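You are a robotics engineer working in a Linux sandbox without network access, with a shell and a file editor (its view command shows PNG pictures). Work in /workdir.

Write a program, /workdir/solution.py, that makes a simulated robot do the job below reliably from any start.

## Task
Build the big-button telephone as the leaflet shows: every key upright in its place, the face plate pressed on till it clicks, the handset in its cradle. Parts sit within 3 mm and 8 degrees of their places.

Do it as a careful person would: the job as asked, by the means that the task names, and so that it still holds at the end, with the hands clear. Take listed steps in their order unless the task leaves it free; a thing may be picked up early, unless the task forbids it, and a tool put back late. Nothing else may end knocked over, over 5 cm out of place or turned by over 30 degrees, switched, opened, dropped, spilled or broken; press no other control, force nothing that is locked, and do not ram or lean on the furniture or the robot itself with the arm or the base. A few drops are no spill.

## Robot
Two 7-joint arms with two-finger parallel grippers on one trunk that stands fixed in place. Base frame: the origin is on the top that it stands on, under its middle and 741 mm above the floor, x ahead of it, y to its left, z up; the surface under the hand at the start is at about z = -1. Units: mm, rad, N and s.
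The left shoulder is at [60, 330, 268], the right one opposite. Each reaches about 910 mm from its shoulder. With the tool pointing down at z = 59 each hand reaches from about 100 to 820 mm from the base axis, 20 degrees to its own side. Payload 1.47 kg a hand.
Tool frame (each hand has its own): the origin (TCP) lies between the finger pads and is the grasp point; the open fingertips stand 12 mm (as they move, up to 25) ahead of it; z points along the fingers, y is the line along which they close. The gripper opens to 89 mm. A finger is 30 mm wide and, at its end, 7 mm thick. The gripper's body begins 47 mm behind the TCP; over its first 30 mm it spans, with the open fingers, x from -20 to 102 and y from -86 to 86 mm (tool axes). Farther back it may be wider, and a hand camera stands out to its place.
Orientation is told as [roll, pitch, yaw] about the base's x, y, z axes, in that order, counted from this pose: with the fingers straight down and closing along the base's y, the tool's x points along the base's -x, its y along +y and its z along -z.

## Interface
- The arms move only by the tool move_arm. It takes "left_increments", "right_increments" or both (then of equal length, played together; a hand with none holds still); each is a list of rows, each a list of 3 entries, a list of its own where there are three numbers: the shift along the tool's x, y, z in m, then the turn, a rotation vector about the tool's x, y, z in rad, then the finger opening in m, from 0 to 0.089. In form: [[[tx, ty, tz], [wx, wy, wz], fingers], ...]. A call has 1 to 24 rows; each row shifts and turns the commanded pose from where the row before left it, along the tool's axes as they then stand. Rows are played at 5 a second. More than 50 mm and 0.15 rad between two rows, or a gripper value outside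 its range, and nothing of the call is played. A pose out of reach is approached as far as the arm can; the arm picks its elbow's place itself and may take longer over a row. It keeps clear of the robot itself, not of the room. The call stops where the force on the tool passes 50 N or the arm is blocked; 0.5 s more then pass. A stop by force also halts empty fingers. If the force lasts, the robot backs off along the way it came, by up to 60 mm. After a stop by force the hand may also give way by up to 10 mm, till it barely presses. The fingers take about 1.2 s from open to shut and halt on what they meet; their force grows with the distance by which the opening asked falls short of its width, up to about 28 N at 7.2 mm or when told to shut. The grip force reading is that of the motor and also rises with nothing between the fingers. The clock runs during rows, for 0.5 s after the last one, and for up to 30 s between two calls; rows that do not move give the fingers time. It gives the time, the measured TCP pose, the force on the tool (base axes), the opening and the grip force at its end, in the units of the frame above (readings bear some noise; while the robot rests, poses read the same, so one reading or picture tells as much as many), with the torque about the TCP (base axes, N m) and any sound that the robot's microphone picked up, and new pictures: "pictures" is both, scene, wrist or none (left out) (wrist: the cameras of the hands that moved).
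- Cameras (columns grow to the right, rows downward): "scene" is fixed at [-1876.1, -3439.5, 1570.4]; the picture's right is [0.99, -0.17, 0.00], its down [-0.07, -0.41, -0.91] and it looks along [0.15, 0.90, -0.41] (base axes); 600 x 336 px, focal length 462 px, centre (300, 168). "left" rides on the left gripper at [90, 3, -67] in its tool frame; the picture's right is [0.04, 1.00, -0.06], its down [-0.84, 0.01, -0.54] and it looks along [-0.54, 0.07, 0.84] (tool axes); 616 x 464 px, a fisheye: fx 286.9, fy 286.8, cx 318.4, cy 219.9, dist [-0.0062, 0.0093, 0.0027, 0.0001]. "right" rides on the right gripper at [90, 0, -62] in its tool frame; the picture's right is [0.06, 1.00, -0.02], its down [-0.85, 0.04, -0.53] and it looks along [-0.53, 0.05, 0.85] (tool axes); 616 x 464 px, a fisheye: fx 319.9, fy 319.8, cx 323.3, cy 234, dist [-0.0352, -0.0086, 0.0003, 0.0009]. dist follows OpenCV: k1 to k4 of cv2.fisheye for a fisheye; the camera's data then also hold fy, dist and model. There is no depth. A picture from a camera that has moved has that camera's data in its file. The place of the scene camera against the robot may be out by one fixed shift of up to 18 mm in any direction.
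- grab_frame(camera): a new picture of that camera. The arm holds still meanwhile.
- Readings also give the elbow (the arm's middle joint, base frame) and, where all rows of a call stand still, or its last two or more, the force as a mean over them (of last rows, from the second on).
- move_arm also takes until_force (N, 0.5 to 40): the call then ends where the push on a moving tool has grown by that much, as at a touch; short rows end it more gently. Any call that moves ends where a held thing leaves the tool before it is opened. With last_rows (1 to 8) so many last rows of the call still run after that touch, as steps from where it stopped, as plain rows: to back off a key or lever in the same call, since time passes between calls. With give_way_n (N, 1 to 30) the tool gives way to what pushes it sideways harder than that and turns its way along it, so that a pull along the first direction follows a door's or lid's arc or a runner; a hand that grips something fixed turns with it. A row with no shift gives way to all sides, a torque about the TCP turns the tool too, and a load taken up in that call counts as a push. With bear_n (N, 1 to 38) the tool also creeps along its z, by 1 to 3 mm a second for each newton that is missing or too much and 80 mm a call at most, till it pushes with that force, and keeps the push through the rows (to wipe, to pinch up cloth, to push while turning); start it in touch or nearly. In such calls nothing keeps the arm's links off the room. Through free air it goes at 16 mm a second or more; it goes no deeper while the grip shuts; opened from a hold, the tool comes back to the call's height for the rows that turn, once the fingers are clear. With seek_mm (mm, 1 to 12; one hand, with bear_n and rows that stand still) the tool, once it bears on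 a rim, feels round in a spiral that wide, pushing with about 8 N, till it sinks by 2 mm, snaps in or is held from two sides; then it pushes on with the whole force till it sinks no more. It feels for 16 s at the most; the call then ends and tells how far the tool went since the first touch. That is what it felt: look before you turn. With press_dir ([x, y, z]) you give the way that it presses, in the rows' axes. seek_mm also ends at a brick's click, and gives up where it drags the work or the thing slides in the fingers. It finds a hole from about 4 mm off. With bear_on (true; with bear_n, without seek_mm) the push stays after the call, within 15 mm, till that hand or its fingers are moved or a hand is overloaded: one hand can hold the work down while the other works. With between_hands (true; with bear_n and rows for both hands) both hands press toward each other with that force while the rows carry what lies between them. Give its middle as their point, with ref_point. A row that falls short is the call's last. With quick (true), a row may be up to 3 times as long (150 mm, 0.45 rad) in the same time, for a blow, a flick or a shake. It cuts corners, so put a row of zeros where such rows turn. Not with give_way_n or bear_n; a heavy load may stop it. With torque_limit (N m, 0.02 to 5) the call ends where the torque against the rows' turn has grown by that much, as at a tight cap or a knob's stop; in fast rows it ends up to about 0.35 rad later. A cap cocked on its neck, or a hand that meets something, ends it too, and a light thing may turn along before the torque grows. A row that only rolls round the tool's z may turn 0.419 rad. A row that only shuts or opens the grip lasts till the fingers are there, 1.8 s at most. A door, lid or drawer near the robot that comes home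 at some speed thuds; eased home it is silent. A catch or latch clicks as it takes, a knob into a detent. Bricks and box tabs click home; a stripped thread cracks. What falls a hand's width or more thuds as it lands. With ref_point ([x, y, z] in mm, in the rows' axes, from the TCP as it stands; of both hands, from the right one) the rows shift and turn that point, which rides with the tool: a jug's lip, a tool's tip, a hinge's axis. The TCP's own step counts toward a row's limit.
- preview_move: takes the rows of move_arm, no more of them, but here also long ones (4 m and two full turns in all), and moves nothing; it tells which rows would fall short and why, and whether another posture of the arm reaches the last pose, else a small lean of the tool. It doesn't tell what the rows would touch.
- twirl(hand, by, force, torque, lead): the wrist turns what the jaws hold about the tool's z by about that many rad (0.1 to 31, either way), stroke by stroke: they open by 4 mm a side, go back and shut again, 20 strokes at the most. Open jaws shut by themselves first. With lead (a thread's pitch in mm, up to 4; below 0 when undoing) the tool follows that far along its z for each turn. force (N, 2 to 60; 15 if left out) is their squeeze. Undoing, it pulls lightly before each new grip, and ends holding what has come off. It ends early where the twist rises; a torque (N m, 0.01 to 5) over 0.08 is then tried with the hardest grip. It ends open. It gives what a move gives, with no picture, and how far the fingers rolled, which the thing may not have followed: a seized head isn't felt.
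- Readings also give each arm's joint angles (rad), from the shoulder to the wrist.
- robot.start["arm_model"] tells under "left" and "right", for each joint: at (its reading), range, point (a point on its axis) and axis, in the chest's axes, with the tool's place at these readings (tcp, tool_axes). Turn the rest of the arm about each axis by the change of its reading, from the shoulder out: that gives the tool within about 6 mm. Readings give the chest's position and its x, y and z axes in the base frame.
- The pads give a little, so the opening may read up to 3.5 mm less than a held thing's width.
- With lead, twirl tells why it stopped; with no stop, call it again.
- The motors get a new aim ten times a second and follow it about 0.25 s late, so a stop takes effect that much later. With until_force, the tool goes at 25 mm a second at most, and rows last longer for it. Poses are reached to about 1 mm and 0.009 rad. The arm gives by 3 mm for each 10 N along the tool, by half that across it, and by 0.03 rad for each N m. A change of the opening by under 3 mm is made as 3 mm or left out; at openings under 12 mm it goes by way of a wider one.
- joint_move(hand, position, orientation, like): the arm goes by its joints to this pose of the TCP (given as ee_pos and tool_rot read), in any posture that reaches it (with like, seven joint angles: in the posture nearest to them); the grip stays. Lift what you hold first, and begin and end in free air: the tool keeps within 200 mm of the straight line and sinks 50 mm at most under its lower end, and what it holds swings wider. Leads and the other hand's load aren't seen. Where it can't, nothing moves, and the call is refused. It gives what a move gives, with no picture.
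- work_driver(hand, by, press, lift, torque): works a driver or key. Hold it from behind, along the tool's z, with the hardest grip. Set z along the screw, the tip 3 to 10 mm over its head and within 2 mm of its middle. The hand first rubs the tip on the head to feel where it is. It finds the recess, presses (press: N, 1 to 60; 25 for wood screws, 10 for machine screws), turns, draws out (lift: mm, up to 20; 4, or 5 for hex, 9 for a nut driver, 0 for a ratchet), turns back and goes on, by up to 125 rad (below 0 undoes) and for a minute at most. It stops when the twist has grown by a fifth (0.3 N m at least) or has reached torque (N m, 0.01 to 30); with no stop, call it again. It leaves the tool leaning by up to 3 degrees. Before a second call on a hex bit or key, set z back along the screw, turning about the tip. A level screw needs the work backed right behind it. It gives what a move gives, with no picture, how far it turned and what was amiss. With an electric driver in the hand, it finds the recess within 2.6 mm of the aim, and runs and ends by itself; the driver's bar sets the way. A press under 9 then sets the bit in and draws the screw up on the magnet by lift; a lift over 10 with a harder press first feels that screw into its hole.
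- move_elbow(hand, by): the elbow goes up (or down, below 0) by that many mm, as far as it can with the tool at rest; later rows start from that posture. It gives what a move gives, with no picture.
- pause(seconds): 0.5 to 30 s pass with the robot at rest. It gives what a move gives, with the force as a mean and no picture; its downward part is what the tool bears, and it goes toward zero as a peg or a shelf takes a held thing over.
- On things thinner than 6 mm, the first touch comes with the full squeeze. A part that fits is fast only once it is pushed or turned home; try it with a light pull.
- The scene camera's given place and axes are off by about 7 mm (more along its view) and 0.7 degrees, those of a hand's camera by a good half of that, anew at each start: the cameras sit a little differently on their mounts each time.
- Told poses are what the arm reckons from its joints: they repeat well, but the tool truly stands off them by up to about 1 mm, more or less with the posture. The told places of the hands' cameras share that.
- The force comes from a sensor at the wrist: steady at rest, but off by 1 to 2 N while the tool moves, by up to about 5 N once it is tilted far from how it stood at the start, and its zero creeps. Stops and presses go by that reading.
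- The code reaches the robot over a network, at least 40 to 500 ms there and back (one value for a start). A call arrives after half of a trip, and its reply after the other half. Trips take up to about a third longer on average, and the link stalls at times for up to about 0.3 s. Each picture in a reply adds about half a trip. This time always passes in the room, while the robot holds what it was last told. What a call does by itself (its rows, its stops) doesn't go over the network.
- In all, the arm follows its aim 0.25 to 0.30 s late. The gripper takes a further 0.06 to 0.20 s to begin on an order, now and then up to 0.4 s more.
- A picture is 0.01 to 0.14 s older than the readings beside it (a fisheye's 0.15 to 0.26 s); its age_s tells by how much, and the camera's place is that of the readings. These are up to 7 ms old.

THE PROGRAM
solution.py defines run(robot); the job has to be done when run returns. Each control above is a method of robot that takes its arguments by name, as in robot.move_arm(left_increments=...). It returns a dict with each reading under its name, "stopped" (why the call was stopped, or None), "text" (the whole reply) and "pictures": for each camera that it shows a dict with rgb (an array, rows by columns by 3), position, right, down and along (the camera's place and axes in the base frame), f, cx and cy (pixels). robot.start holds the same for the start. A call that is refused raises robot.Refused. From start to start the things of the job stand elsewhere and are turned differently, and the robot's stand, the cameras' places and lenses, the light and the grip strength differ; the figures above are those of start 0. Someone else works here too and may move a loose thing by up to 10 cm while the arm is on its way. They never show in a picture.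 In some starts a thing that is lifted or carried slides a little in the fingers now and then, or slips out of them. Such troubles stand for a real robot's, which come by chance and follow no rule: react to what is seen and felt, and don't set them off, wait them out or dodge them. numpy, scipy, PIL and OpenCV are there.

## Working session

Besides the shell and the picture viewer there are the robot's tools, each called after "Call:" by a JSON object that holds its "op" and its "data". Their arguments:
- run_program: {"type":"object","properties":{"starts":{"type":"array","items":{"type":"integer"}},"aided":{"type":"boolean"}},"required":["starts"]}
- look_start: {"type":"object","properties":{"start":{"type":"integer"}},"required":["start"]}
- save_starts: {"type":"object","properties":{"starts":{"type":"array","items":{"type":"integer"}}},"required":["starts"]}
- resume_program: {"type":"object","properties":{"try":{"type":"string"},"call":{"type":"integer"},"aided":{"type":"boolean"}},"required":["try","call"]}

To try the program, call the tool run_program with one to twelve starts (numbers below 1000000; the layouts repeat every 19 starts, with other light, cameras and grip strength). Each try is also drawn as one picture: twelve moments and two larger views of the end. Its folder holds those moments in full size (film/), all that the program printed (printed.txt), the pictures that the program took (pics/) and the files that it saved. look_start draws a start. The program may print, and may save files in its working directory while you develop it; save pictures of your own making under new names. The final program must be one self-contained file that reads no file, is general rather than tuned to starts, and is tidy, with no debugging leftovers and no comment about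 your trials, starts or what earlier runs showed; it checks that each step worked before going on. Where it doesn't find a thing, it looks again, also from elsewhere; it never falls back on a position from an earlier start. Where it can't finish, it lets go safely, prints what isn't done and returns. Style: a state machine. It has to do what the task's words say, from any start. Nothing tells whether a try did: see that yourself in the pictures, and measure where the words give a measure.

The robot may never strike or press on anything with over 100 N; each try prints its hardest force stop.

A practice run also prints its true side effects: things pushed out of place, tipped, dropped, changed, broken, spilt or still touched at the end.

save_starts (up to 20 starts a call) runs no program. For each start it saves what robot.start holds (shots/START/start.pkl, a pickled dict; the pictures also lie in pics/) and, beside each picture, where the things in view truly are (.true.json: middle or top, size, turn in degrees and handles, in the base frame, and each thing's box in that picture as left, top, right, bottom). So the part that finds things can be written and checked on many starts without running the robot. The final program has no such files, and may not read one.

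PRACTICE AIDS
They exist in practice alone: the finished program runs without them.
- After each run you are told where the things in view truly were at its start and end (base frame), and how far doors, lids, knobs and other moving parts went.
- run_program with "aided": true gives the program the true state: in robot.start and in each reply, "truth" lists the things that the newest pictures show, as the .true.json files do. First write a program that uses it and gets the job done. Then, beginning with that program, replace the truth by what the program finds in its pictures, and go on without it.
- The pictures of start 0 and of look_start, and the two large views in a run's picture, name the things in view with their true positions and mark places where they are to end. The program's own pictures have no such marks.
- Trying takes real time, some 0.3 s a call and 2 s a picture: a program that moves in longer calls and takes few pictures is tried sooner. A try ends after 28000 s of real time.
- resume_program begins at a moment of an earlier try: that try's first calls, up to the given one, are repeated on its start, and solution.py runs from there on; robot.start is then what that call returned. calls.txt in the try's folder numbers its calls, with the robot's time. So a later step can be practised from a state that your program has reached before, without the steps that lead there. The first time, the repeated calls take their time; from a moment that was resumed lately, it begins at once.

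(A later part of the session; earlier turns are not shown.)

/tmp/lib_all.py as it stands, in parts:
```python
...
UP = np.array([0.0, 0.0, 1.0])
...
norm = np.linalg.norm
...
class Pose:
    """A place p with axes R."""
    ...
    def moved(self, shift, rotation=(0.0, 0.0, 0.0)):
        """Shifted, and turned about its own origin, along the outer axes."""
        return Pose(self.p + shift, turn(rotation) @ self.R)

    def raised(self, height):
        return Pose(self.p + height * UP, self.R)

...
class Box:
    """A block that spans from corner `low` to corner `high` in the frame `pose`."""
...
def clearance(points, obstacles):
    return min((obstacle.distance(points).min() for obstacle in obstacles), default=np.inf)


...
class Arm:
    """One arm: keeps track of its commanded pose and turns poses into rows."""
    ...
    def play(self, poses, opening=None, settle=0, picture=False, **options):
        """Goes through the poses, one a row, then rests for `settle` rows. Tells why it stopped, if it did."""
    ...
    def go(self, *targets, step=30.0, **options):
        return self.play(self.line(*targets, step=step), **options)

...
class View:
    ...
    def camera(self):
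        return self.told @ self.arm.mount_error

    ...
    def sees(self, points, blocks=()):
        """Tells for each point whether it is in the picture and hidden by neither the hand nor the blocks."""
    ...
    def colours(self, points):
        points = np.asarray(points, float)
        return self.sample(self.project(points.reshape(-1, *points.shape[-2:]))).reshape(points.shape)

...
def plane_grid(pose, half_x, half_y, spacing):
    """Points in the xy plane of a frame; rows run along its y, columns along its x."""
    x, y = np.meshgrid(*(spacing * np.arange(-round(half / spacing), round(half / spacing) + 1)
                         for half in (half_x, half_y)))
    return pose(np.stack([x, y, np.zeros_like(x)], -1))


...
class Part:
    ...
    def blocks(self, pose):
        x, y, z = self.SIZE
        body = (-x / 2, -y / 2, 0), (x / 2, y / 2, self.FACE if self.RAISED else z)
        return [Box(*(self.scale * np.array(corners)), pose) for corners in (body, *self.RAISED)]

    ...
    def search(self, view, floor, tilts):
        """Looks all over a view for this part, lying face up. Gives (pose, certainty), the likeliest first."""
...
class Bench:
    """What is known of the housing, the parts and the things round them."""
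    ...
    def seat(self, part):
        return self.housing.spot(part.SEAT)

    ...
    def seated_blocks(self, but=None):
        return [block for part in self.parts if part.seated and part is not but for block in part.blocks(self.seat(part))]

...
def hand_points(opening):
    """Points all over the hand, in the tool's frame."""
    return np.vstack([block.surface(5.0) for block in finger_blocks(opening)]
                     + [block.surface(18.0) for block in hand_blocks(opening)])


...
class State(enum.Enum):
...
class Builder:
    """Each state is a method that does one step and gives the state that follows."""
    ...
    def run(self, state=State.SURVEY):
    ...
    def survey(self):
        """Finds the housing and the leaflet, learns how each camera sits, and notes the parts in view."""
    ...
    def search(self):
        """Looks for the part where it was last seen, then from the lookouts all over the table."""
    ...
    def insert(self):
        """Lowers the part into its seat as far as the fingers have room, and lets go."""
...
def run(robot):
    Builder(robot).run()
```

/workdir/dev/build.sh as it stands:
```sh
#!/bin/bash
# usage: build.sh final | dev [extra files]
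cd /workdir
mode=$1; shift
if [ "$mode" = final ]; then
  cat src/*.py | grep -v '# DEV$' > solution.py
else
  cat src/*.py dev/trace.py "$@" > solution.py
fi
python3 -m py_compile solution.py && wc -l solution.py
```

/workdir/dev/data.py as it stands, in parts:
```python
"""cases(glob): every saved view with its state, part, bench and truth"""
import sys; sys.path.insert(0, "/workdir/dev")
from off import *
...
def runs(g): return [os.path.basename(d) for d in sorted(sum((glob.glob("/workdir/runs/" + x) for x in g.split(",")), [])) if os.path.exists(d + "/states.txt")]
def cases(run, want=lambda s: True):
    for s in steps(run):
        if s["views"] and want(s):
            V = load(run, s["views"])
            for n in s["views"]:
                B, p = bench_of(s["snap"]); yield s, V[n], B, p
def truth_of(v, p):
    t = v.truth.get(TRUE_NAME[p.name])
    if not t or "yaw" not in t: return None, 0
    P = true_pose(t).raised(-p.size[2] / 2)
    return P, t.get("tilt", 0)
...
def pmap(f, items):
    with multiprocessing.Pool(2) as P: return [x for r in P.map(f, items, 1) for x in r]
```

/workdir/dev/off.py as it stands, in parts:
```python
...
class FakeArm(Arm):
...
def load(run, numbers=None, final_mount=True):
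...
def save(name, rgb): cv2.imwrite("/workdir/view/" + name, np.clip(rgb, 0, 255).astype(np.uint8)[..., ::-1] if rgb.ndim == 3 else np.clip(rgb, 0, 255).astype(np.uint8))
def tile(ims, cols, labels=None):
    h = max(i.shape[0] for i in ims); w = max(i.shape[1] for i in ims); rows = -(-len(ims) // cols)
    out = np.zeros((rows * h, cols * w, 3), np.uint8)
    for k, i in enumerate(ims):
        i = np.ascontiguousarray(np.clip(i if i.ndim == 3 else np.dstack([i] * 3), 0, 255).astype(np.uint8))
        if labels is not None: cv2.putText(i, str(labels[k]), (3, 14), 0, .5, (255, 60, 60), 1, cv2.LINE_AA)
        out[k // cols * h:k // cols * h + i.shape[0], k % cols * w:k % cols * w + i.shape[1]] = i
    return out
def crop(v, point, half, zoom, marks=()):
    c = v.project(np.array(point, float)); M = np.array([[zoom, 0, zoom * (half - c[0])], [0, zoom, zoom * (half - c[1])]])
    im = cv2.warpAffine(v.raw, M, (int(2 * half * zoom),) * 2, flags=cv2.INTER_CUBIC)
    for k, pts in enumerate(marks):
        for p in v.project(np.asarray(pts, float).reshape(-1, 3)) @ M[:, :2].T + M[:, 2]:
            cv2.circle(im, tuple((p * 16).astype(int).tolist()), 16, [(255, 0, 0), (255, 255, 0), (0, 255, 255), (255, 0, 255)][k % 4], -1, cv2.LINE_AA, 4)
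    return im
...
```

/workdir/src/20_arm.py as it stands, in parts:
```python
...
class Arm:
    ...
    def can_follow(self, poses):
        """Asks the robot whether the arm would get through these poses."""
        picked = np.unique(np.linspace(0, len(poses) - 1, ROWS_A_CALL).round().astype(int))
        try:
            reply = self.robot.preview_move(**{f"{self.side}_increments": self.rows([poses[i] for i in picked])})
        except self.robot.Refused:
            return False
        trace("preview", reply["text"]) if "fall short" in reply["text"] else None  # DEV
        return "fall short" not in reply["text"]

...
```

Call:
{"op": "run_program", "data": {"starts": [25], "aided": true}}

```text
start 25: the program ran to its end; ended at 153 s after 833 calls; force stops 0; side effects: none; picture: runs/017_start25/film.png
truly, at the start (base frame, mm): telephone circuit board middle [484.0, -220.0, 10.0], turned -141.0 degrees; display module middle [376.0, -427.0, 7.0], turned -103.0 degrees; speaker capsule middle [433.0, 262.0, 4.0], turned -108.0 degrees; one keycap middle [331.0, -169.0, 5.0], turned 71.0 degrees; two keycap middle [456.0, 95.0, 5.0], turned 52.0 degrees; three keycap middle [226.0, -317.0, 5.0], turned -153.0 degrees; four keycap middle [199.0, -258.0, -2.0], turned 42.0 degrees; five keycap middle [443.0, -408.0, 5.0], turned 137.0 degrees; six keycap middle [335.0, -231.0, 5.0], turned 55.0 degrees; seven keycap middle [299.0, -425.0, 5.0], turned 79.0 degrees; eight keycap middle [518.0, -425.0, 5.0], turned 128.0 degrees; nine keycap middle [273.0, -224.0, 5.0], turned -146.0 degrees; star keycap middle [223.0, -129.0, 5.0], turned 32.0 degrees; zero keycap middle [389.0, -144.0, 5.0], turned 132.0 degrees; hash keycap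 middle [136.0, -272.0, -2.0], turned -99.0 degrees; cordless handset middle [314.0, 410.0, 16.0], turned -117.0 degrees
truly, at the end (base frame, mm): telephone circuit board middle [484.0, -220.0, 10.0], turned -141.0 degrees; display module middle [376.0, -427.0, 7.0], turned -103.0 degrees; speaker capsule middle [433.0, 262.0, 4.0], turned -108.0 degrees; one keycap middle [331.0, -169.0, 5.0], turned 71.0 degrees; two keycap middle [456.0, 95.0, 5.0], turned 52.0 degrees; three keycap middle [226.0, -317.0, 5.0], turned -153.0 degrees; four keycap middle [199.0, -258.0, -2.0], turned 42.0 degrees; five keycap middle [443.0, -408.0, 5.0], turned 137.0 degrees; six keycap middle [335.0, -231.0, 5.0], turned 55.0 degrees; seven keycap middle [299.0, -425.0, 5.0], turned 79.0 degrees; eight keycap middle [518.0, -425.0, 5.0], turned 128.0 degrees; nine keycap middle [273.0, -224.0, 5.0], turned -146.0 degrees; star keycap middle [223.0, -129.0, 5.0], turned 32.0 degrees; zero keycap middle [389.0, -144.0, 5.0], turned 132.0 degrees; hash keycap middle [136.0, -272.0, -2.0], turned -99.0 degrees; cordless handset middle [314.0, 410.0, 16.0], turned -117.0 degrees
```

```bash
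cd /workdir && export OMP_NUM_THREADS=1 OPENBLAS_NUM_THREADS=1; cat > /tmp/c.py <<'E'
import sys; sys.path.insert(0, "/workdir/dev")
from data import *
res=pickle.load(open("runs/017_start25/res.pkl","rb")); B=Bench([FakeArm("left"),FakeArm("right")])
for side,key in sorted({r[:2] for r in res}):
    G=[r for r in res if r[:2]==(side,key)]; print(side,key)
    for t,n in collections.Counter(re.sub(r"-?\d+\.\d+","N",r[6])[10:150] for r in G).most_common(6): print("   ",n,t)
    rows=[]
    for r in G:
        T=Pose(r[3],r[4]); c=clearance(T(hand_points(round(r[5]))),B.fixtures); ok="fall short" not in r[6]
        if ok or "row 4 (row 4" in r[6]: rows.append((c,ok,np.pi-T.tilt))
    a=np.array(rows)
    for lo in range(-10,60,5):
        m=(a[:,0]>=lo)&(a[:,0]<lo+5); print(" c%d:%d/%d"%(lo,a[m,1].sum(),m.sum()),end="")
    print()
E
python3 /tmp/c.py
```

```text
left (78, 32, 0)
    103 is in reach
    16 would fall short: row 4 (row 4: the arm would meet the robot's body; short by N mm and N rad; no clear posture reaches the last pose from he
    1 would fall short: row 3, 4 (row 3: the arm would meet the robot's body; short by N mm and N rad; no clear posture reaches the last pose from
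 c-10:43/44 c-5:10/10 c0:8/8 c5:2/2 c10:5/5 c15:6/6 c20:5/5 c25:0/0 c30:0/0 c35:0/0 c40:0/0 c45:0/0 c50:0/0 c55:0/0
left (137, -272, 0)
    223 would fall short: row 4 (row 4: the arm would meet the robot's body; short by N mm and N rad; no clear posture reaches the last pose from he
    114 is in reach
    4 would fall short: row 3, 4 (row 3: the arm is stretched; short by N mm and N rad; no clear posture reaches the last pose from here)
    3 would fall short: row 4 (row 4: the arm is stretched; short by N mm and N rad; no clear posture reaches the last pose from here)
    2 would fall short: row 4 (row 4: the arm is stretched; short by N mm and N rad; no clear posture reaches the last pose from here; it does wit
    2 would fall short: row 4 (row 4: the arm would meet the other arm; short by N mm and N rad; no clear posture reaches the last pose from here)
 c-10:0/23 c-5:4/26 c0:2/38 c5:5/34 c10:11/38 c15:44/59 c20:39/39 c25:9/9 c30:0/0 c35:0/0 c40:0/0 c45:0/0 c50:0/0 c55:0/0
right (137, -272, 0)
    182  would fall short: row 4 (row 4: the arm would meet the robot's body; short by N mm and N rad; no clear posture reaches the last pose from h
    101 is in reach
    50  would fall short: row 4 (row 4: joint 4 at its end (1 is at the shoulder); short by N mm and N rad; no clear posture reaches the last pose 
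    10  would fall short: row 4 (row 4: joint 4, 7 at its end (1 is at the shoulder); short by N mm and N rad; no clear posture reaches the last po
    4  would fall short: row 3, 4 (row 3: the arm would meet the robot's body; short by N mm and N rad; no clear posture reaches the last pose fro
    2  would fall short: row 4 (row 4: joint 4 at its end (1 is at the shoulder); short by N mm and N rad; another posture of the arm reaches the 
 c-10:0/27 c-5:1/37 c0:1/26 c5:3/29 c10:9/42 c15:42/61 c20:39/39 c25:6/6 c30:0/0 c35:0/0 c40:0/0 c45:0/0 c50:0/0 c55:0/0
```

```bash
cd /workdir && cat > /tmp/x.py <<'E'

class Now(Exception): pass
def MAIN(robot):
    b = Builder(robot); rng = np.random.default_rng(0); out = lambda *a: print(*a, file=sys.__stdout__)
    b.survey()
    for p in b.bench.parts:
        if p.name == "face plate": b.part = p
    grip = Arm.grip
    def stop(self, o): raise Now()
    Arm.grip = stop
    tally = collections.defaultdict(list)
    for rnd in range(5):
        try: b.run(State.INSPECT)
        except Now: pass
        arm = b.arm; T = arm.aim; w = b.grasp.width
        for k in range(18):
            mode = k % 3
            arm.go(T.moved(rng.uniform(-1, 1, 3) * (1, 1, .5), rng.uniform(-.008, .008, 3)), opening=30., settle=2)
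            if mode == 0: s = arm.play([], opening=0.)
            elif mode == 1: s = arm.play([], opening=w + 3, settle=2) or arm.play([], opening=w - 1.5, settle=2) or arm.play([], opening=0.)
            else: s = arm.play([], opening=w - 1.5, settle=2) or arm.play([], opening=0.)
            tally[mode].append(re.search(r"at (\d+) N", s)[1] if s else ".")
            arm.play([], opening=30.)
            if s: break
        arm.go(arm.aim.raised(30)); b.part.handled = True
    for m in tally: out(m, " ".join(tally[m]))
E
dev/build.sh dev /tmp/x.py
```

```text
1818 solution.py
```

Call:
{"op": "run_program", "data": {"starts": [29,7,31], "aided": true}}

```text
start 29: the program ran to its end; ended at 181 s after 102 calls; force stops 0; side effects: deskphone plate is still touched; picture: runs/018_start29/film.png
truly, at the start (base frame, mm): telephone circuit board middle [487.0, -116.0, 13.0], turned 96.0 degrees; display module middle [353.0, -270.0, 10.0], turned -47.0 degrees; speaker capsule middle [502.0, 353.0, 7.0], turned -45.0 degrees; one keycap middle [336.0, -335.0, 9.0], turned -144.0 degrees; two keycap middle [506.0, 32.0, 9.0], turned 71.0 degrees; three keycap middle [376.0, -131.0, 9.0], turned 5.0 degrees; four keycap middle [266.0, -119.0, 9.0], turned -176.0 degrees; five keycap middle [552.0, -250.0, 1.0], turned -175.0 degrees; six keycap middle [269.0, -159.0, 9.0], turned -103.0 degrees; seven keycap middle [292.0, -335.0, 9.0], turned 151.0 degrees; eight keycap middle [478.0, 91.0, 9.0], turned 16.0 degrees; nine keycap middle [292.0, -79.0, 9.0], turned 146.0 degrees; star keycap middle [362.0, -66.0, 9.0], turned 95.0 degrees; zero keycap middle [198.0, -125.0, 6.0], turned -147.0 degrees; hash keycap middle [241.0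, -289.0, 9.0], turned -42.0 degrees; cordless handset middle [414.0, 438.0, 22.0], turned -92.0 degrees
truly, at the end (base frame, mm): telephone circuit board middle [485.0, -97.0, 13.0], turned 97.0 degrees; display module middle [352.0, -252.0, 10.0], turned -45.0 degrees; speaker capsule middle [498.0, 372.0, 7.0], turned -45.0 degrees; one keycap middle [335.0, -318.0, 9.0], turned -144.0 degrees; two keycap middle [502.0, 52.0, 9.0], turned 71.0 degrees; three keycap middle [375.0, -112.0, 9.0], turned 4.0 degrees; four keycap middle [264.0, -100.0, 9.0], turned -180.0 degrees; five keycap middle [552.0, -250.0, 1.0], turned -175.0 degrees; six keycap middle [267.0, -142.0, 9.0], turned -103.0 degrees; seven keycap middle [291.0, -318.0, 9.0], turned 152.0 degrees; eight keycap middle [474.0, 111.0, 9.0], turned 16.0 degrees; nine keycap middle [289.0, -63.0, 9.0], turned 146.0 degrees; star keycap middle [360.0, -47.0, 9.0], turned 98.0 degrees; zero keycap middle [189.0, -108.0, 1.0], turned -95.0 degrees; hash keycap middle [240.0, -273.0, 9.0], turned -41.0 degrees; cordless handset middle [410.0, 458.0, 22.0], turned -93.0 degrees
CRASH t):
  File "solution.py", line 1787, in run
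    try: MAIN(robot)
         ~~~~^^^^^^^
  File "solution.py", line 1814, in MAIN
    tally[mode].append(re.search(r"at (\d+) N", s)[1] if s else ".")
                       ~~~~~~~~~~~~~~~~~~~~~~~~~~~^^^
TypeError: 'NoneType' object is not subscriptable

start 7: the program ran to its end; ended at 612 s after 437 calls; force stops 0; side effects: none; picture: runs/018_start7/film.png
truly, at the start (base frame, mm): telephone circuit board middle [464.0, -160.0, 11.0], turned 88.0 degrees; display module middle [483.0, -361.0, 8.0], turned -13.0 degrees; speaker capsule middle [422.0, 248.0, 5.0], turned -113.0 degrees; one keycap middle [244.0, -308.0, 6.0], turned 125.0 degrees; two keycap middle [349.0, -284.0, 6.0], turned -12.0 degrees; three keycap middle [197.0, -105.0, 6.0], turned 81.0 degrees; four keycap middle [260.0, -250.0, 6.0], turned -70.0 degrees; five keycap middle [446.0, -19.0, 6.0], turned -179.0 degrees; six keycap middle [321.0, -379.0, 6.0], turned 48.0 degrees; seven keycap middle [394.0, -80.0, 6.0], turned 22.0 degrees; eight keycap middle [352.0, -79.0, 6.0], turned -177.0 degrees; nine keycap middle [227.0, -199.0, 6.0], turned 3.0 degrees; star keycap middle [447.0, 70.0, 6.0], turned 67.0 degrees; zero keycap middle [265.0, -371.0, 6.0], turned -124.0 degrees; hash keycap middle [409.0, -320.0, 6.0], turned -62.0 degrees; cordless handset middle [380.0, 406.0, 19.0], turned -89.0 degrees
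truly, at the end (base frame, mm): telephone circuit board middle [463.0, -155.0, 11.0], turned 89.0 degrees; display module middle [484.0, -352.0, 8.0], turned -12.0 degrees; speaker capsule middle [419.0, 254.0, 5.0], turned -113.0 degrees; three keycap middle [197.0, -101.0, 6.0], turned 83.0 degrees; four keycap middle [260.0, -246.0, 6.0], turned -69.0 degrees; five keycap middle [445.0, -14.0, 6.0], turned -179.0 degrees; seven keycap middle [393.0, -75.0, 6.0], turned 22.0 degrees; eight keycap middle [352.0, -74.0, 6.0], turned -177.0 degrees; nine keycap middle [227.0, -195.0, 6.0], turned 3.0 degrees; star keycap middle [446.0, 76.0, 6.0], turned 67.0 degrees; cordless handset middle [377.0, 412.0, 19.0], turned -89.0 degrees; face plate middle [271.0, 248.0, 14.0], turned -85.0 degrees; telephone base middle [301.0, 53.0, 15.0], turned -85.0 degrees; blue telephone board middle [332.0, 23.0, 0.0], turned -85.0 degrees; telephone leaflet middle [615.0, 37.0, 121.0], turned -87.0 degrees
0 . . . . . . . . . . . . . . . . . . . . . . . . . . . . . .
1 . . . . . . . . . . . . . . . . . . . . . . . . . . . . . .
2 . . . . . . . . . . . . . . . . . . . . . . . . . . . . . .

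start 31: the program ran to its end; ended at 626 s after 437 calls; force stops 0; side effects: none; picture: runs/018_start31/film.png
truly, at the start (base frame, mm): telephone circuit board middle [433.0, -87.0, 15.0], turned 100.0 degrees; display module middle [422.0, -206.0, 12.0], turned -87.0 degrees; speaker capsule middle [477.0, 353.0, 9.0], turned 142.0 degrees; one keycap middle [514.0, -255.0, 7.0], turned -98.0 degrees; two keycap middle [364.0, -239.0, 11.0], turned 17.0 degrees; three keycap middle [445.0, 147.0, 11.0], turned -114.0 degrees; four keycap middle [169.0, -290.0, 3.0], turned -90.0 degrees; five keycap middle [327.0, -113.0, 11.0], turned -105.0 degrees; six keycap middle [475.0, 14.0, 11.0], turned 43.0 degrees; seven keycap middle [210.0, -183.0, 11.0], turned 134.0 degrees; eight keycap middle [305.0, -49.0, 11.0], turned -122.0 degrees; nine keycap middle [174.0, -79.0, 8.0], turned 3.0 degrees; star keycap middle [259.0, -76.0, 11.0], turned -3.0 degrees; zero keycap middle [272.0, -238.0, 11.0], turned -135.0 degrees; hash keycap middle [129.0, -236.0, 3.0], turned 157.0 degrees; cordless handset middle [274.0, 516.0, 21.0], turned -129.0 degrees
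truly, at the end (base frame, mm): telephone circuit board middle [434.0, -88.0, 15.0], turned 100.0 degrees; display module middle [422.0, -206.0, 12.0], turned -87.0 degrees; speaker capsule middle [476.0, 349.0, 9.0], turned 148.0 degrees; one keycap middle [526.0, -251.0, 3.0], turned -126.0 degrees; two keycap middle [366.0, -239.0, 11.0], turned 17.0 degrees; three keycap middle [444.0, 147.0, 11.0], turned -114.0 degrees; four keycap middle [169.0, -290.0, 3.0], turned -90.0 degrees; five keycap middle [328.0, -114.0, 11.0], turned -105.0 degrees; six keycap middle [475.0, 14.0, 11.0], turned 43.0 degrees; seven keycap middle [211.0, -185.0, 11.0], turned 135.0 degrees; eight keycap middle [306.0, -50.0, 11.0], turned -122.0 degrees; nine keycap middle [169.0, -77.0, 7.0], turned 3.0 degrees; star keycap middle [260.0, -77.0, 11.0], turned -3.0 degrees; zero keycap middle [273.0, -240.0, 11.0], turned -135.0 degrees; hash keycap middle [129.0, -236.0, 3.0], turned 157.0 degrees; cordless handset middle [271.0, 517.0, 21.0], turned -129.0 degrees
0 . . . . . . . . . . . . . . . . . . . . . . . . . . . . . .
1 . . . . . . . . . . . . . . . . . . . . . . . . . . . . . .
2 . . . . . . . . . . . . . . . . . . . . . . . . . . . . . .
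```

```bash
cd /workdir && awk '/## pick face/{f=1} f' runs/018_start29/log.txt | grep -v "^      view" | sed 's/ q \[[^]]*\]//; s/  */ /g' | cut -c1-250 | grep mv | tail -8;  for s in 7 31 29; do echo $s; awk '/## pick face/{f=1} f' runs/018_start$s/log.txt | grep "pick 0\| mv" | python3 -c "
import sys,re
import numpy as np
for l in sys.stdin:
    if 'pick' in l: print(l.strip()[:110]); continue
    F=np.array(re.search(r'F \[(.*?)\]',l)[1].split(),float); w=re.search(r'w (\S+) (\S+)',l)
    if abs(F).max()>3.5: print('   ',re.search(r't\d+\.\d',l)[0],F,w[0],re.search(r'e \[.*?\]',l)[0])
" | head -24; done
```

```text
 mv l t171.5 n1 [348.8 318.2 39.4] rot [ 0.1 0.3 93.2] e [ 0.4 0.5 -0.6] F [-0.2 0.2 0.5] w 13.6 17.1 
 mv l t172.8 n1 [348.7 318.2 39.4] rot [ 0.1 0.3 93.2] e [ 0.3 0.5 -0.6] F [-0.3 0.3 -0.2] w 29.9 0.1 
 mv l t174.0 n3 [348.7 318.2 39.4] rot [ 0.1 0.3 93.2] e [-0.2 0.5 -0.7] F [-0.3 0.2 -0.1] w 29.9 0.1 
 mv l t175.4 n1 [348.7 318.1 39.3] rot [ 0.1 0.4 93.2] e [-0.2 0.4 -0.8] F [ 0.1 0.2 -0.3] w 13.6 28.0 
 mv l t176.7 n1 [348.9 317.9 40.1] rot [ 0.1 0.3 93.2] e [ 0. 0.2 -0. ] F [-0.2 0.2 -0.2] w 29.7 0.1 
 mv l t177.9 n3 [349.7 317.2 40.3] rot [ 0.1 0.3 93.2] e [-0.2 0.5 -0.1] F [-0.3 0.2 -0.2] w 29.7 0.0 
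 mv l t179.6 n3 [349.7 316.7 40.2] rot [ 0.2 -0.1 93.2] e [-0.2 -0. -0.2] F [ 0.1 0.2 -0.1] w 16.7 0.0 
 mv l t181.4 n3 [349.7 316.3 40.2] rot [ 0. 0. 93.1] e [-0.2 -0.4 -0.2] F [-0.2 0.3 -0.2] w 13.6 3.7 stopped in row 3 (left hand): the held thing left the tool; the commanded pose is now the measured one 
7
pick 0.94 (266.3, 254.5, 6.6) yaw -83.4 tilt 0.0 lean 0.00 open 29 TRUE-est [ 0.7 -0.5 -0.7] yaw 0 tilt 0
pick 0.94 (268.6, 247.6, 6.8) yaw -83.5 tilt 0.0 lean 0.00 open 29 TRUE-est [ 0.4 -0.6 -0.9] yaw 1 tilt 0
pick 0.92 (268.7, 248.4, 6.6) yaw -83.9 tilt 0.0 lean 0.00 open 29 TRUE-est [ 0.3 -0.4 -0.6] yaw -0 tilt 0
pick 0.93 (268.6, 249.1, 6.6) yaw -84.6 tilt 0.0 lean 0.00 open 29 TRUE-est [ 0.4 -0.1 -0.7] yaw 1 tilt 0
pick 0.93 (270.1, 249.1, 6.7) yaw -84.9 tilt 0.0 lean 0.00 open 29 TRUE-est [ 0.9 -0.1 -0.8] yaw -0 tilt 0
31
pick 0.92 (277.2, 326.0, 12.0) yaw -85.7 tilt 0.0 lean 0.00 open 29
pick 0.90 (279.4, 318.0, 12.0) yaw -85.4 tilt 0.0 lean 0.00 open 29
pick 0.85 (279.7, 319.1, 12.2) yaw -85.6 tilt 0.0 lean 0.00 open 29
    t371.0 [-0.7  4.   0.4] w 13.6 18.3 e [-0.5  0.3 -0. ]
pick 0.88 (279.8, 320.0, 11.9) yaw -86.0 tilt 0.0 lean 0.00 open 29
pick 0.91 (281.1, 318.4, 12.0) yaw -85.9 tilt 0.0 lean 0.00 open 29
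29
pick 0.96 (321.0, 315.4, 9.7) yaw -87.2 tilt 0.0 lean 0.00 open 30
```

View /workdir/runs/018_start29/film.png

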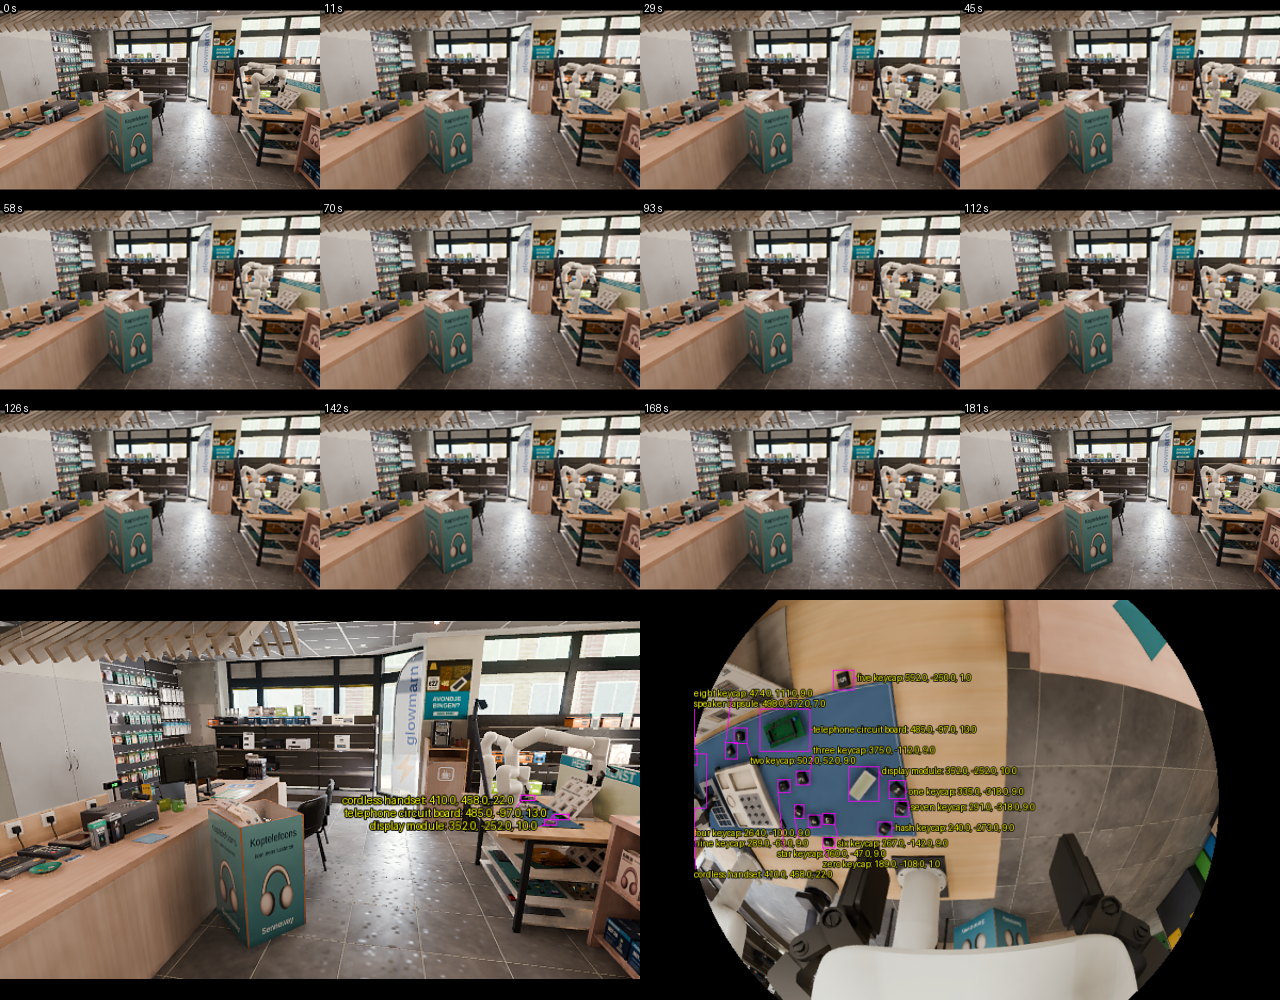

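```bash
cd /workdir && export OMP_NUM_THREADS=1 OPENBLAS_NUM_THREADS=1; cat > /tmp/c.py <<'E'
import sys; sys.path.insert(0, "/workdir/dev")
from data import *
ims=[];labs=[]
for run in ("018_start7","018_start31"):
  k=0
  for s,v,B,p in cases(run,lambda s:s["state"]=="inspect"):
    print(run,v.number,*[(n[:6],t["centre"][:2],t["yaw"]) for n,t in v.truth.items() if n in("speaker capsule","telephone base","blue telephone board","face plate","cordless handset")])
    if k==0: P=p.pose
    if k<2 and run[-1]=="7": ims.append(255*(np.maximum(v.colours(plane_grid(P.raised(2),90,110,.6))[::-1],0)/255)**.7); k+=1
for s,v,B,p in cases("014_start7",lambda s:s["name"]=="handset" and s["state"]=="inspect"): ims.append(255*(np.maximum(v.colours(plane_grid(P.raised(0),90,110,.6))[::-1],0)/255)**.7)
save("m.png",tile(ims,3))
E
python3 /tmp/c.py
```

```text
018_start7 9 ('speake', [422.0, 248.0], -113.0) ('cordle', [380.0, 406.0], -89.0) ('face p', [267.0, 254.0], -83.0) ('teleph', [301.0, 53.0], -85.0) ('blue t', [333.0, 23.0], -85.0)
018_start7 11 ('speake', [419.0, 254.0], -113.0) ('cordle', [376.0, 412.0], -89.0) ('face p', [269.0, 247.0], -83.0) ('teleph', [301.0, 53.0], -85.0) ('blue t', [331.0, 23.0], -85.0)
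018_start7 13 ('speake', [419.0, 254.0], -113.0) ('cordle', [377.0, 412.0], -89.0) ('face p', [269.0, 248.0], -84.0) ('teleph', [301.0, 53.0], -85.0) ('blue t', [332.0, 23.0], -85.0)
018_start7 15 ('speake', [419.0, 254.0], -113.0) ('cordle', [377.0, 412.0], -89.0) ('face p', [269.0, 249.0], -84.0) ('teleph', [301.0, 53.0], -85.0) ('blue t', [332.0, 23.0], -85.0)
018_start7 17 ('speake', [419.0, 254.0], -113.0) ('cordle', [377.0, 412.0], -89.0) ('face p', [271.0, 249.0], -85.0) ('teleph', [301.0, 53.0], -85.0) ('blue t', [332.0, 23.0], -85.0)
018_start31 9 ('speake', [477.0, 353.0], 142.0) ('cordle', [274.0, 516.0], -129.0) ('face p', [278.0, 325.0], -86.0) ('teleph', [303.0, 128.0], -88.0)
018_start31 11 ('speake', [475.0, 356.0], 143.0) ('cordle', [271.0, 518.0], -129.0) ('face p', [278.0, 325.0], -86.0) ('teleph', [303.0, 128.0], -88.0)
018_start31 13 ('speake', [476.0, 352.0], 146.0) ('cordle', [272.0, 518.0], -129.0) ('face p', [278.0, 325.0], -86.0) ('teleph', [303.0, 128.0], -88.0)
018_start31 15 ('speake', [477.0, 350.0], 148.0) ('cordle', [271.0, 517.0], -129.0) ('face p', [278.0, 325.0], -86.0) ('teleph', [303.0, 128.0], -88.0)
018_start31 17 ('speake', [476.0, 350.0], 148.0) ('cordle', [271.0, 517.0], -129.0) ('face p', [278.0, 325.0], -86.0) ('teleph', [303.0, 128.0], -88.0)
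```

View /workdir/view/m.png

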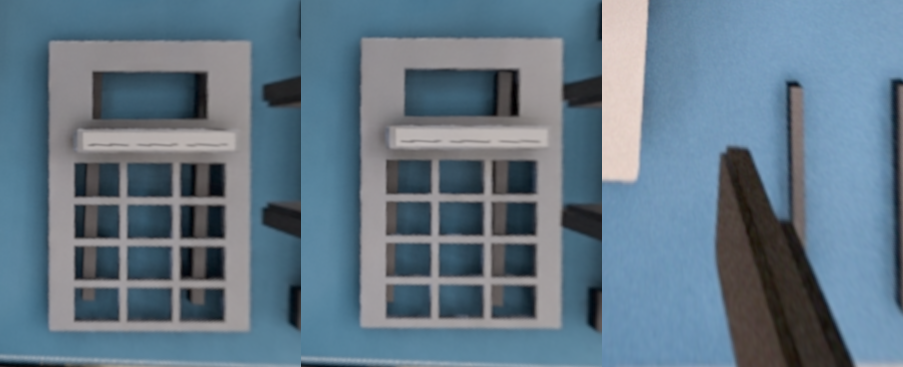

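```bash
cd /workdir && cat > /tmp/x.py <<'E'

class Now(Exception): pass
def MAIN(robot):
    b = Builder(robot); rng = np.random.default_rng(0); out = lambda *a: print(*a, file=sys.__stdout__)
    b.survey()
    for p in b.bench.parts:
        if p.name == "face plate": b.part = p
    def stop(self, o): raise Now()
    Arm.grip = stop
    def where():
        T = {t["name"]: np.array(t["centre"][:2]) for t in robot.grab_frame(camera="right")["truth"] if "keycap" in t["name"]}
        return T
    def moved():
        nonlocal last
        now = where(); d = np.mean([now[n] - last[n] for n in now if n in last], 0); last = now
        return "." if norm(d) < .3 else "(%.0f,%.0f)" % tuple(d)
    try: b.run(State.INSPECT)
    except Now: pass
    arm = b.arm; T = arm.aim; w = b.grasp.width; last = where(); res = []
    for k in range(14):
        arm.go(T.moved(rng.uniform(-1, 1, 3) * (1, 1, .5), rng.uniform(-.008, .008, 3)), opening=30., settle=2)
        s = arm.play([], opening=0. if k % 2 == 0 else w - 1.5); t = moved() + "!" * bool(s)
        robot.pause(seconds=3); t += moved()
        arm.play([], opening=30.); res.append(t + moved())
    out(*res); arm.go(arm.aim.raised(30))
E
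dev/build.sh dev /tmp/x.py
```

```text
1817 solution.py
```

Call:
{"op": "run_program", "data": {"starts": [29,7], "aided": true}}

```text
start 29: the program ran to its end; ended at 221 s after 148 calls; force stops 1, the hardest at 50 N; side effects: none; picture: runs/019_start29/film.png
truly, at the start (base frame, mm): telephone circuit board middle [487.0, -116.0, 13.0], turned 96.0 degrees; display module middle [353.0, -270.0, 10.0], turned -47.0 degrees; speaker capsule middle [502.0, 353.0, 7.0], turned -45.0 degrees; one keycap middle [336.0, -335.0, 9.0], turned -144.0 degrees; two keycap middle [506.0, 32.0, 9.0], turned 71.0 degrees; three keycap middle [376.0, -131.0, 9.0], turned 5.0 degrees; four keycap middle [266.0, -119.0, 9.0], turned -176.0 degrees; five keycap middle [552.0, -250.0, 1.0], turned -175.0 degrees; six keycap middle [269.0, -159.0, 9.0], turned -103.0 degrees; seven keycap middle [292.0, -335.0, 9.0], turned 151.0 degrees; eight keycap middle [478.0, 91.0, 9.0], turned 16.0 degrees; nine keycap middle [292.0, -79.0, 9.0], turned 146.0 degrees; star keycap middle [362.0, -66.0, 9.0], turned 95.0 degrees; zero keycap middle [198.0, -125.0, 6.0], turned -147.0 degrees; hash keycap middle [241.0, -289.0, 9.0], turned -42.0 degrees; cordless handset middle [414.0, 438.0, 22.0], turned -92.0 degrees
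truly, at the end (base frame, mm): telephone circuit board middle [485.0, -105.0, 13.0], turned 97.0 degrees; display module middle [352.0, -260.0, 10.0], turned -46.0 degrees; speaker capsule middle [497.0, 365.0, 7.0], turned -45.0 degrees; one keycap middle [336.0, -325.0, 9.0], turned -142.0 degrees; two keycap middle [503.0, 44.0, 9.0], turned 71.0 degrees; three keycap middle [374.0, -121.0, 9.0], turned 5.0 degrees; four keycap middle [264.0, -111.0, 9.0], turned -175.0 degrees; five keycap middle [552.0, -250.0, 1.0], turned -175.0 degrees; six keycap middle [268.0, -150.0, 9.0], turned -102.0 degrees; seven keycap middle [292.0, -326.0, 9.0], turned 152.0 degrees; eight keycap middle [476.0, 103.0, 9.0], turned 16.0 degrees; nine keycap middle [290.0, -70.0, 9.0], turned 146.0 degrees; star keycap middle [360.0, -56.0, 9.0], turned 96.0 degrees; zero keycap middle [191.0, -116.0, 5.0], turned -133.0 degrees; hash keycap middle [240.0, -281.0, 9.0], turned -41.0 degrees; cordless handset middle [408.0, 450.0, 22.0], turned -92.0 degrees
.(0,-1). .(-2,10). ... ... ... ... ... ... ... ... ... ... ... ...

start 7: the program ran to its end; ended at 203 s after 144 calls; force stops 0; side effects: none; picture: runs/019_start7/film.png
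truly, at the start (base frame, mm): telephone circuit board middle [464.0, -160.0, 11.0], turned 88.0 degrees; display module middle [483.0, -361.0, 8.0], turned -13.0 degrees; speaker capsule middle [422.0, 248.0, 5.0], turned -113.0 degrees; one keycap middle [244.0, -308.0, 6.0], turned 125.0 degrees; two keycap middle [349.0, -284.0, 6.0], turned -12.0 degrees; three keycap middle [197.0, -105.0, 6.0], turned 81.0 degrees; four keycap middle [260.0, -250.0, 6.0], turned -70.0 degrees; five keycap middle [446.0, -19.0, 6.0], turned -179.0 degrees; six keycap middle [321.0, -379.0, 6.0], turned 48.0 degrees; seven keycap middle [394.0, -80.0, 6.0], turned 22.0 degrees; eight keycap middle [352.0, -79.0, 6.0], turned -177.0 degrees; nine keycap middle [227.0, -199.0, 6.0], turned 3.0 degrees; star keycap middle [447.0, 70.0, 6.0], turned 67.0 degrees; zero keycap middle [265.0, -371.0, 6.0], turned -124.0 degrees; hash keycap middle [409.0, -320.0, 6.0], turned -62.0 degrees; cordless handset middle [380.0, 406.0, 19.0], turned -89.0 degrees
truly, at the end (base frame, mm): telephone circuit board middle [463.0, -158.0, 11.0], turned 88.0 degrees; display module middle [482.0, -359.0, 8.0], turned -13.0 degrees; speaker capsule middle [420.0, 251.0, 5.0], turned -113.0 degrees; three keycap middle [196.0, -103.0, 6.0], turned 82.0 degrees; four keycap middle [260.0, -248.0, 6.0], turned -70.0 degrees; five keycap middle [445.0, -17.0, 6.0], turned -179.0 degrees; seven keycap middle [393.0, -78.0, 6.0], turned 22.0 degrees; eight keycap middle [352.0, -77.0, 6.0], turned -177.0 degrees; nine keycap middle [227.0, -198.0, 6.0], turned 4.0 degrees; star keycap middle [446.0, 73.0, 6.0], turned 67.0 degrees; cordless handset middle [378.0, 409.0, 19.0], turned -89.0 degrees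; face plate middle [268.0, 249.0, 14.0], turned -83.0 degrees; telephone base middle [301.0, 54.0, 15.0], turned -85.0 degrees; blue telephone board middle [333.0, 23.0, 0.0], turned -85.0 degrees; telephone leaflet middle [615.0, 37.0, 121.0], turned -87.0 degrees
... ... ... .(-0,1). .(-0,1). ... ... ... ... ... ... ... ... ...
```

```bash
cd /workdir && export OMP_NUM_THREADS=1 OPENBLAS_NUM_THREADS=1; cat > /tmp/c.py <<'E'
import sys; sys.path.insert(0, "/workdir/dev")
from data import *
ims=[];labs=[]
for run in ("016_start35","016_start30","014_start12","014_start11"):
  for s,v,B,p in cases(run,lambda s:s["state"]=="check" and s["name"]=="key 5"):
    H=B.housing; marks=[np.vstack([Box(H.scale*np.array([-3,-2.2,9]),H.scale*np.array([3,2.2,9.01]),B.seat(k)).corners for k in B.keys[5:]])]
    if run=="016_start35": ims.append(crop(v,B.seat(B.keys[10]).p+(10,0,5),100,1.5,marks))
    g=v.colours(plane_grid(H.pose,150,150,1.0))[::-1].max(2)
    k=np.median([np.percentile(v.colours(plane_grid(B.seat(q)@Pose(q.size*UP),10,7,1)).max(2),30) for q in B.keys[:5]]); labs.append("%d"%k); print(run,k,np.median(v.rgb.max(2)))
    g=cv2.morphologyEx(g,cv2.MORPH_OPEN,np.ones((5,5))); r=(g+8)/(k+8)
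    im=np.dstack([np.clip(r*60,0,255)]*3); im[r<1.9]=(200,200,0); im[r<1.6]=(200,100,0); im[r<1.3]=(200,0,0); ims.append(im); break
save("m.png",tile(ims,3))
E
python3 /tmp/c.py
```

```text
016_start35 24.0968 121.40956
016_start30 29.190384 110.94263
```

View /workdir/view/m.png

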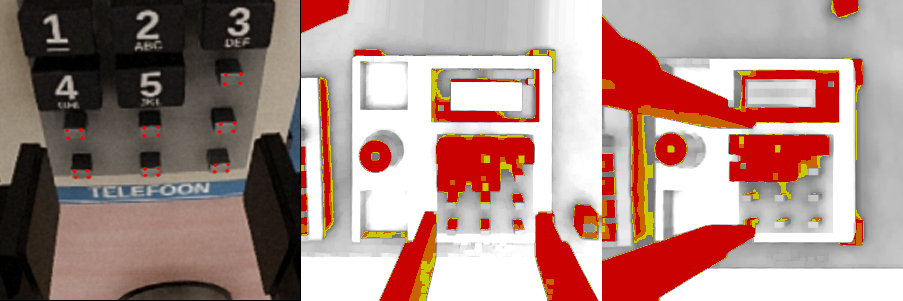

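```bash
cd /workdir && export OMP_NUM_THREADS=1 OPENBLAS_NUM_THREADS=1; cat > /tmp/c.py <<'E'
import sys; sys.path.insert(0, "/workdir/dev")
from data import *
def one(run):
  out=[]
  for s,v,B,p in cases(run,lambda s:s["state"] in("check","inspect") and s["name"] in("key 2","key 5","key 7")):
    T,t=truth_of(v,p)
    if T is None or norm(T.p-v.camera.p)>200: continue
    T=T if s["state"]=="inspect" else B.seat(p)
    val=lambda g:v.colours(g).max(2)
    m=np.median(v.rgb.max(2)); g=plane_grid(T,60,60,2); loc=np.median(val(g)[v.sees(g,B.seated_blocks())])
    top=np.percentile(val(plane_grid(T@Pose(p.size*UP),10,7,1)),35)
    if s["state"]=="check": g=plane_grid(B.seat(B.keys[10]),40,8,1); ring=np.percentile(val(g),35)
    else: g=plane_grid(T,22,19,1); ring=np.percentile(val(g)[v.sees(g,p.blocks(T))],15)
    out.append((s["state"],top/m,ring/m,top/loc,ring/loc,ring/top))
  return out
R=pmap(one,runs("012*,013*,014*,016*"))
for st in ("check","inspect"):
    a=np.array([r[1:] for r in R if r[0]==st]); print(st,len(a)); print(np.percentile(a,[0,5,50,95,100],axis=0))
E
python3 /tmp/c.py
```

```text
check 66
[[0.18 0.42 0.18 0.52 1.67]
 [0.19 0.64 0.2  0.69 2.81]
 [0.23 0.81 0.25 0.89 3.47]
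 [0.27 0.96 0.31 1.01 4.57]
 [0.31 1.05 0.35 1.1  4.82]]
inspect 73
[[0.17 0.26 0.16 0.34 1.06]
 [0.2  0.4  0.17 0.45 1.41]
 [0.27 0.6  0.29 0.63 2.13]
 [0.34 0.73 0.35 0.72 2.83]
 [0.36 1.01 0.36 0.82 4.74]]
```

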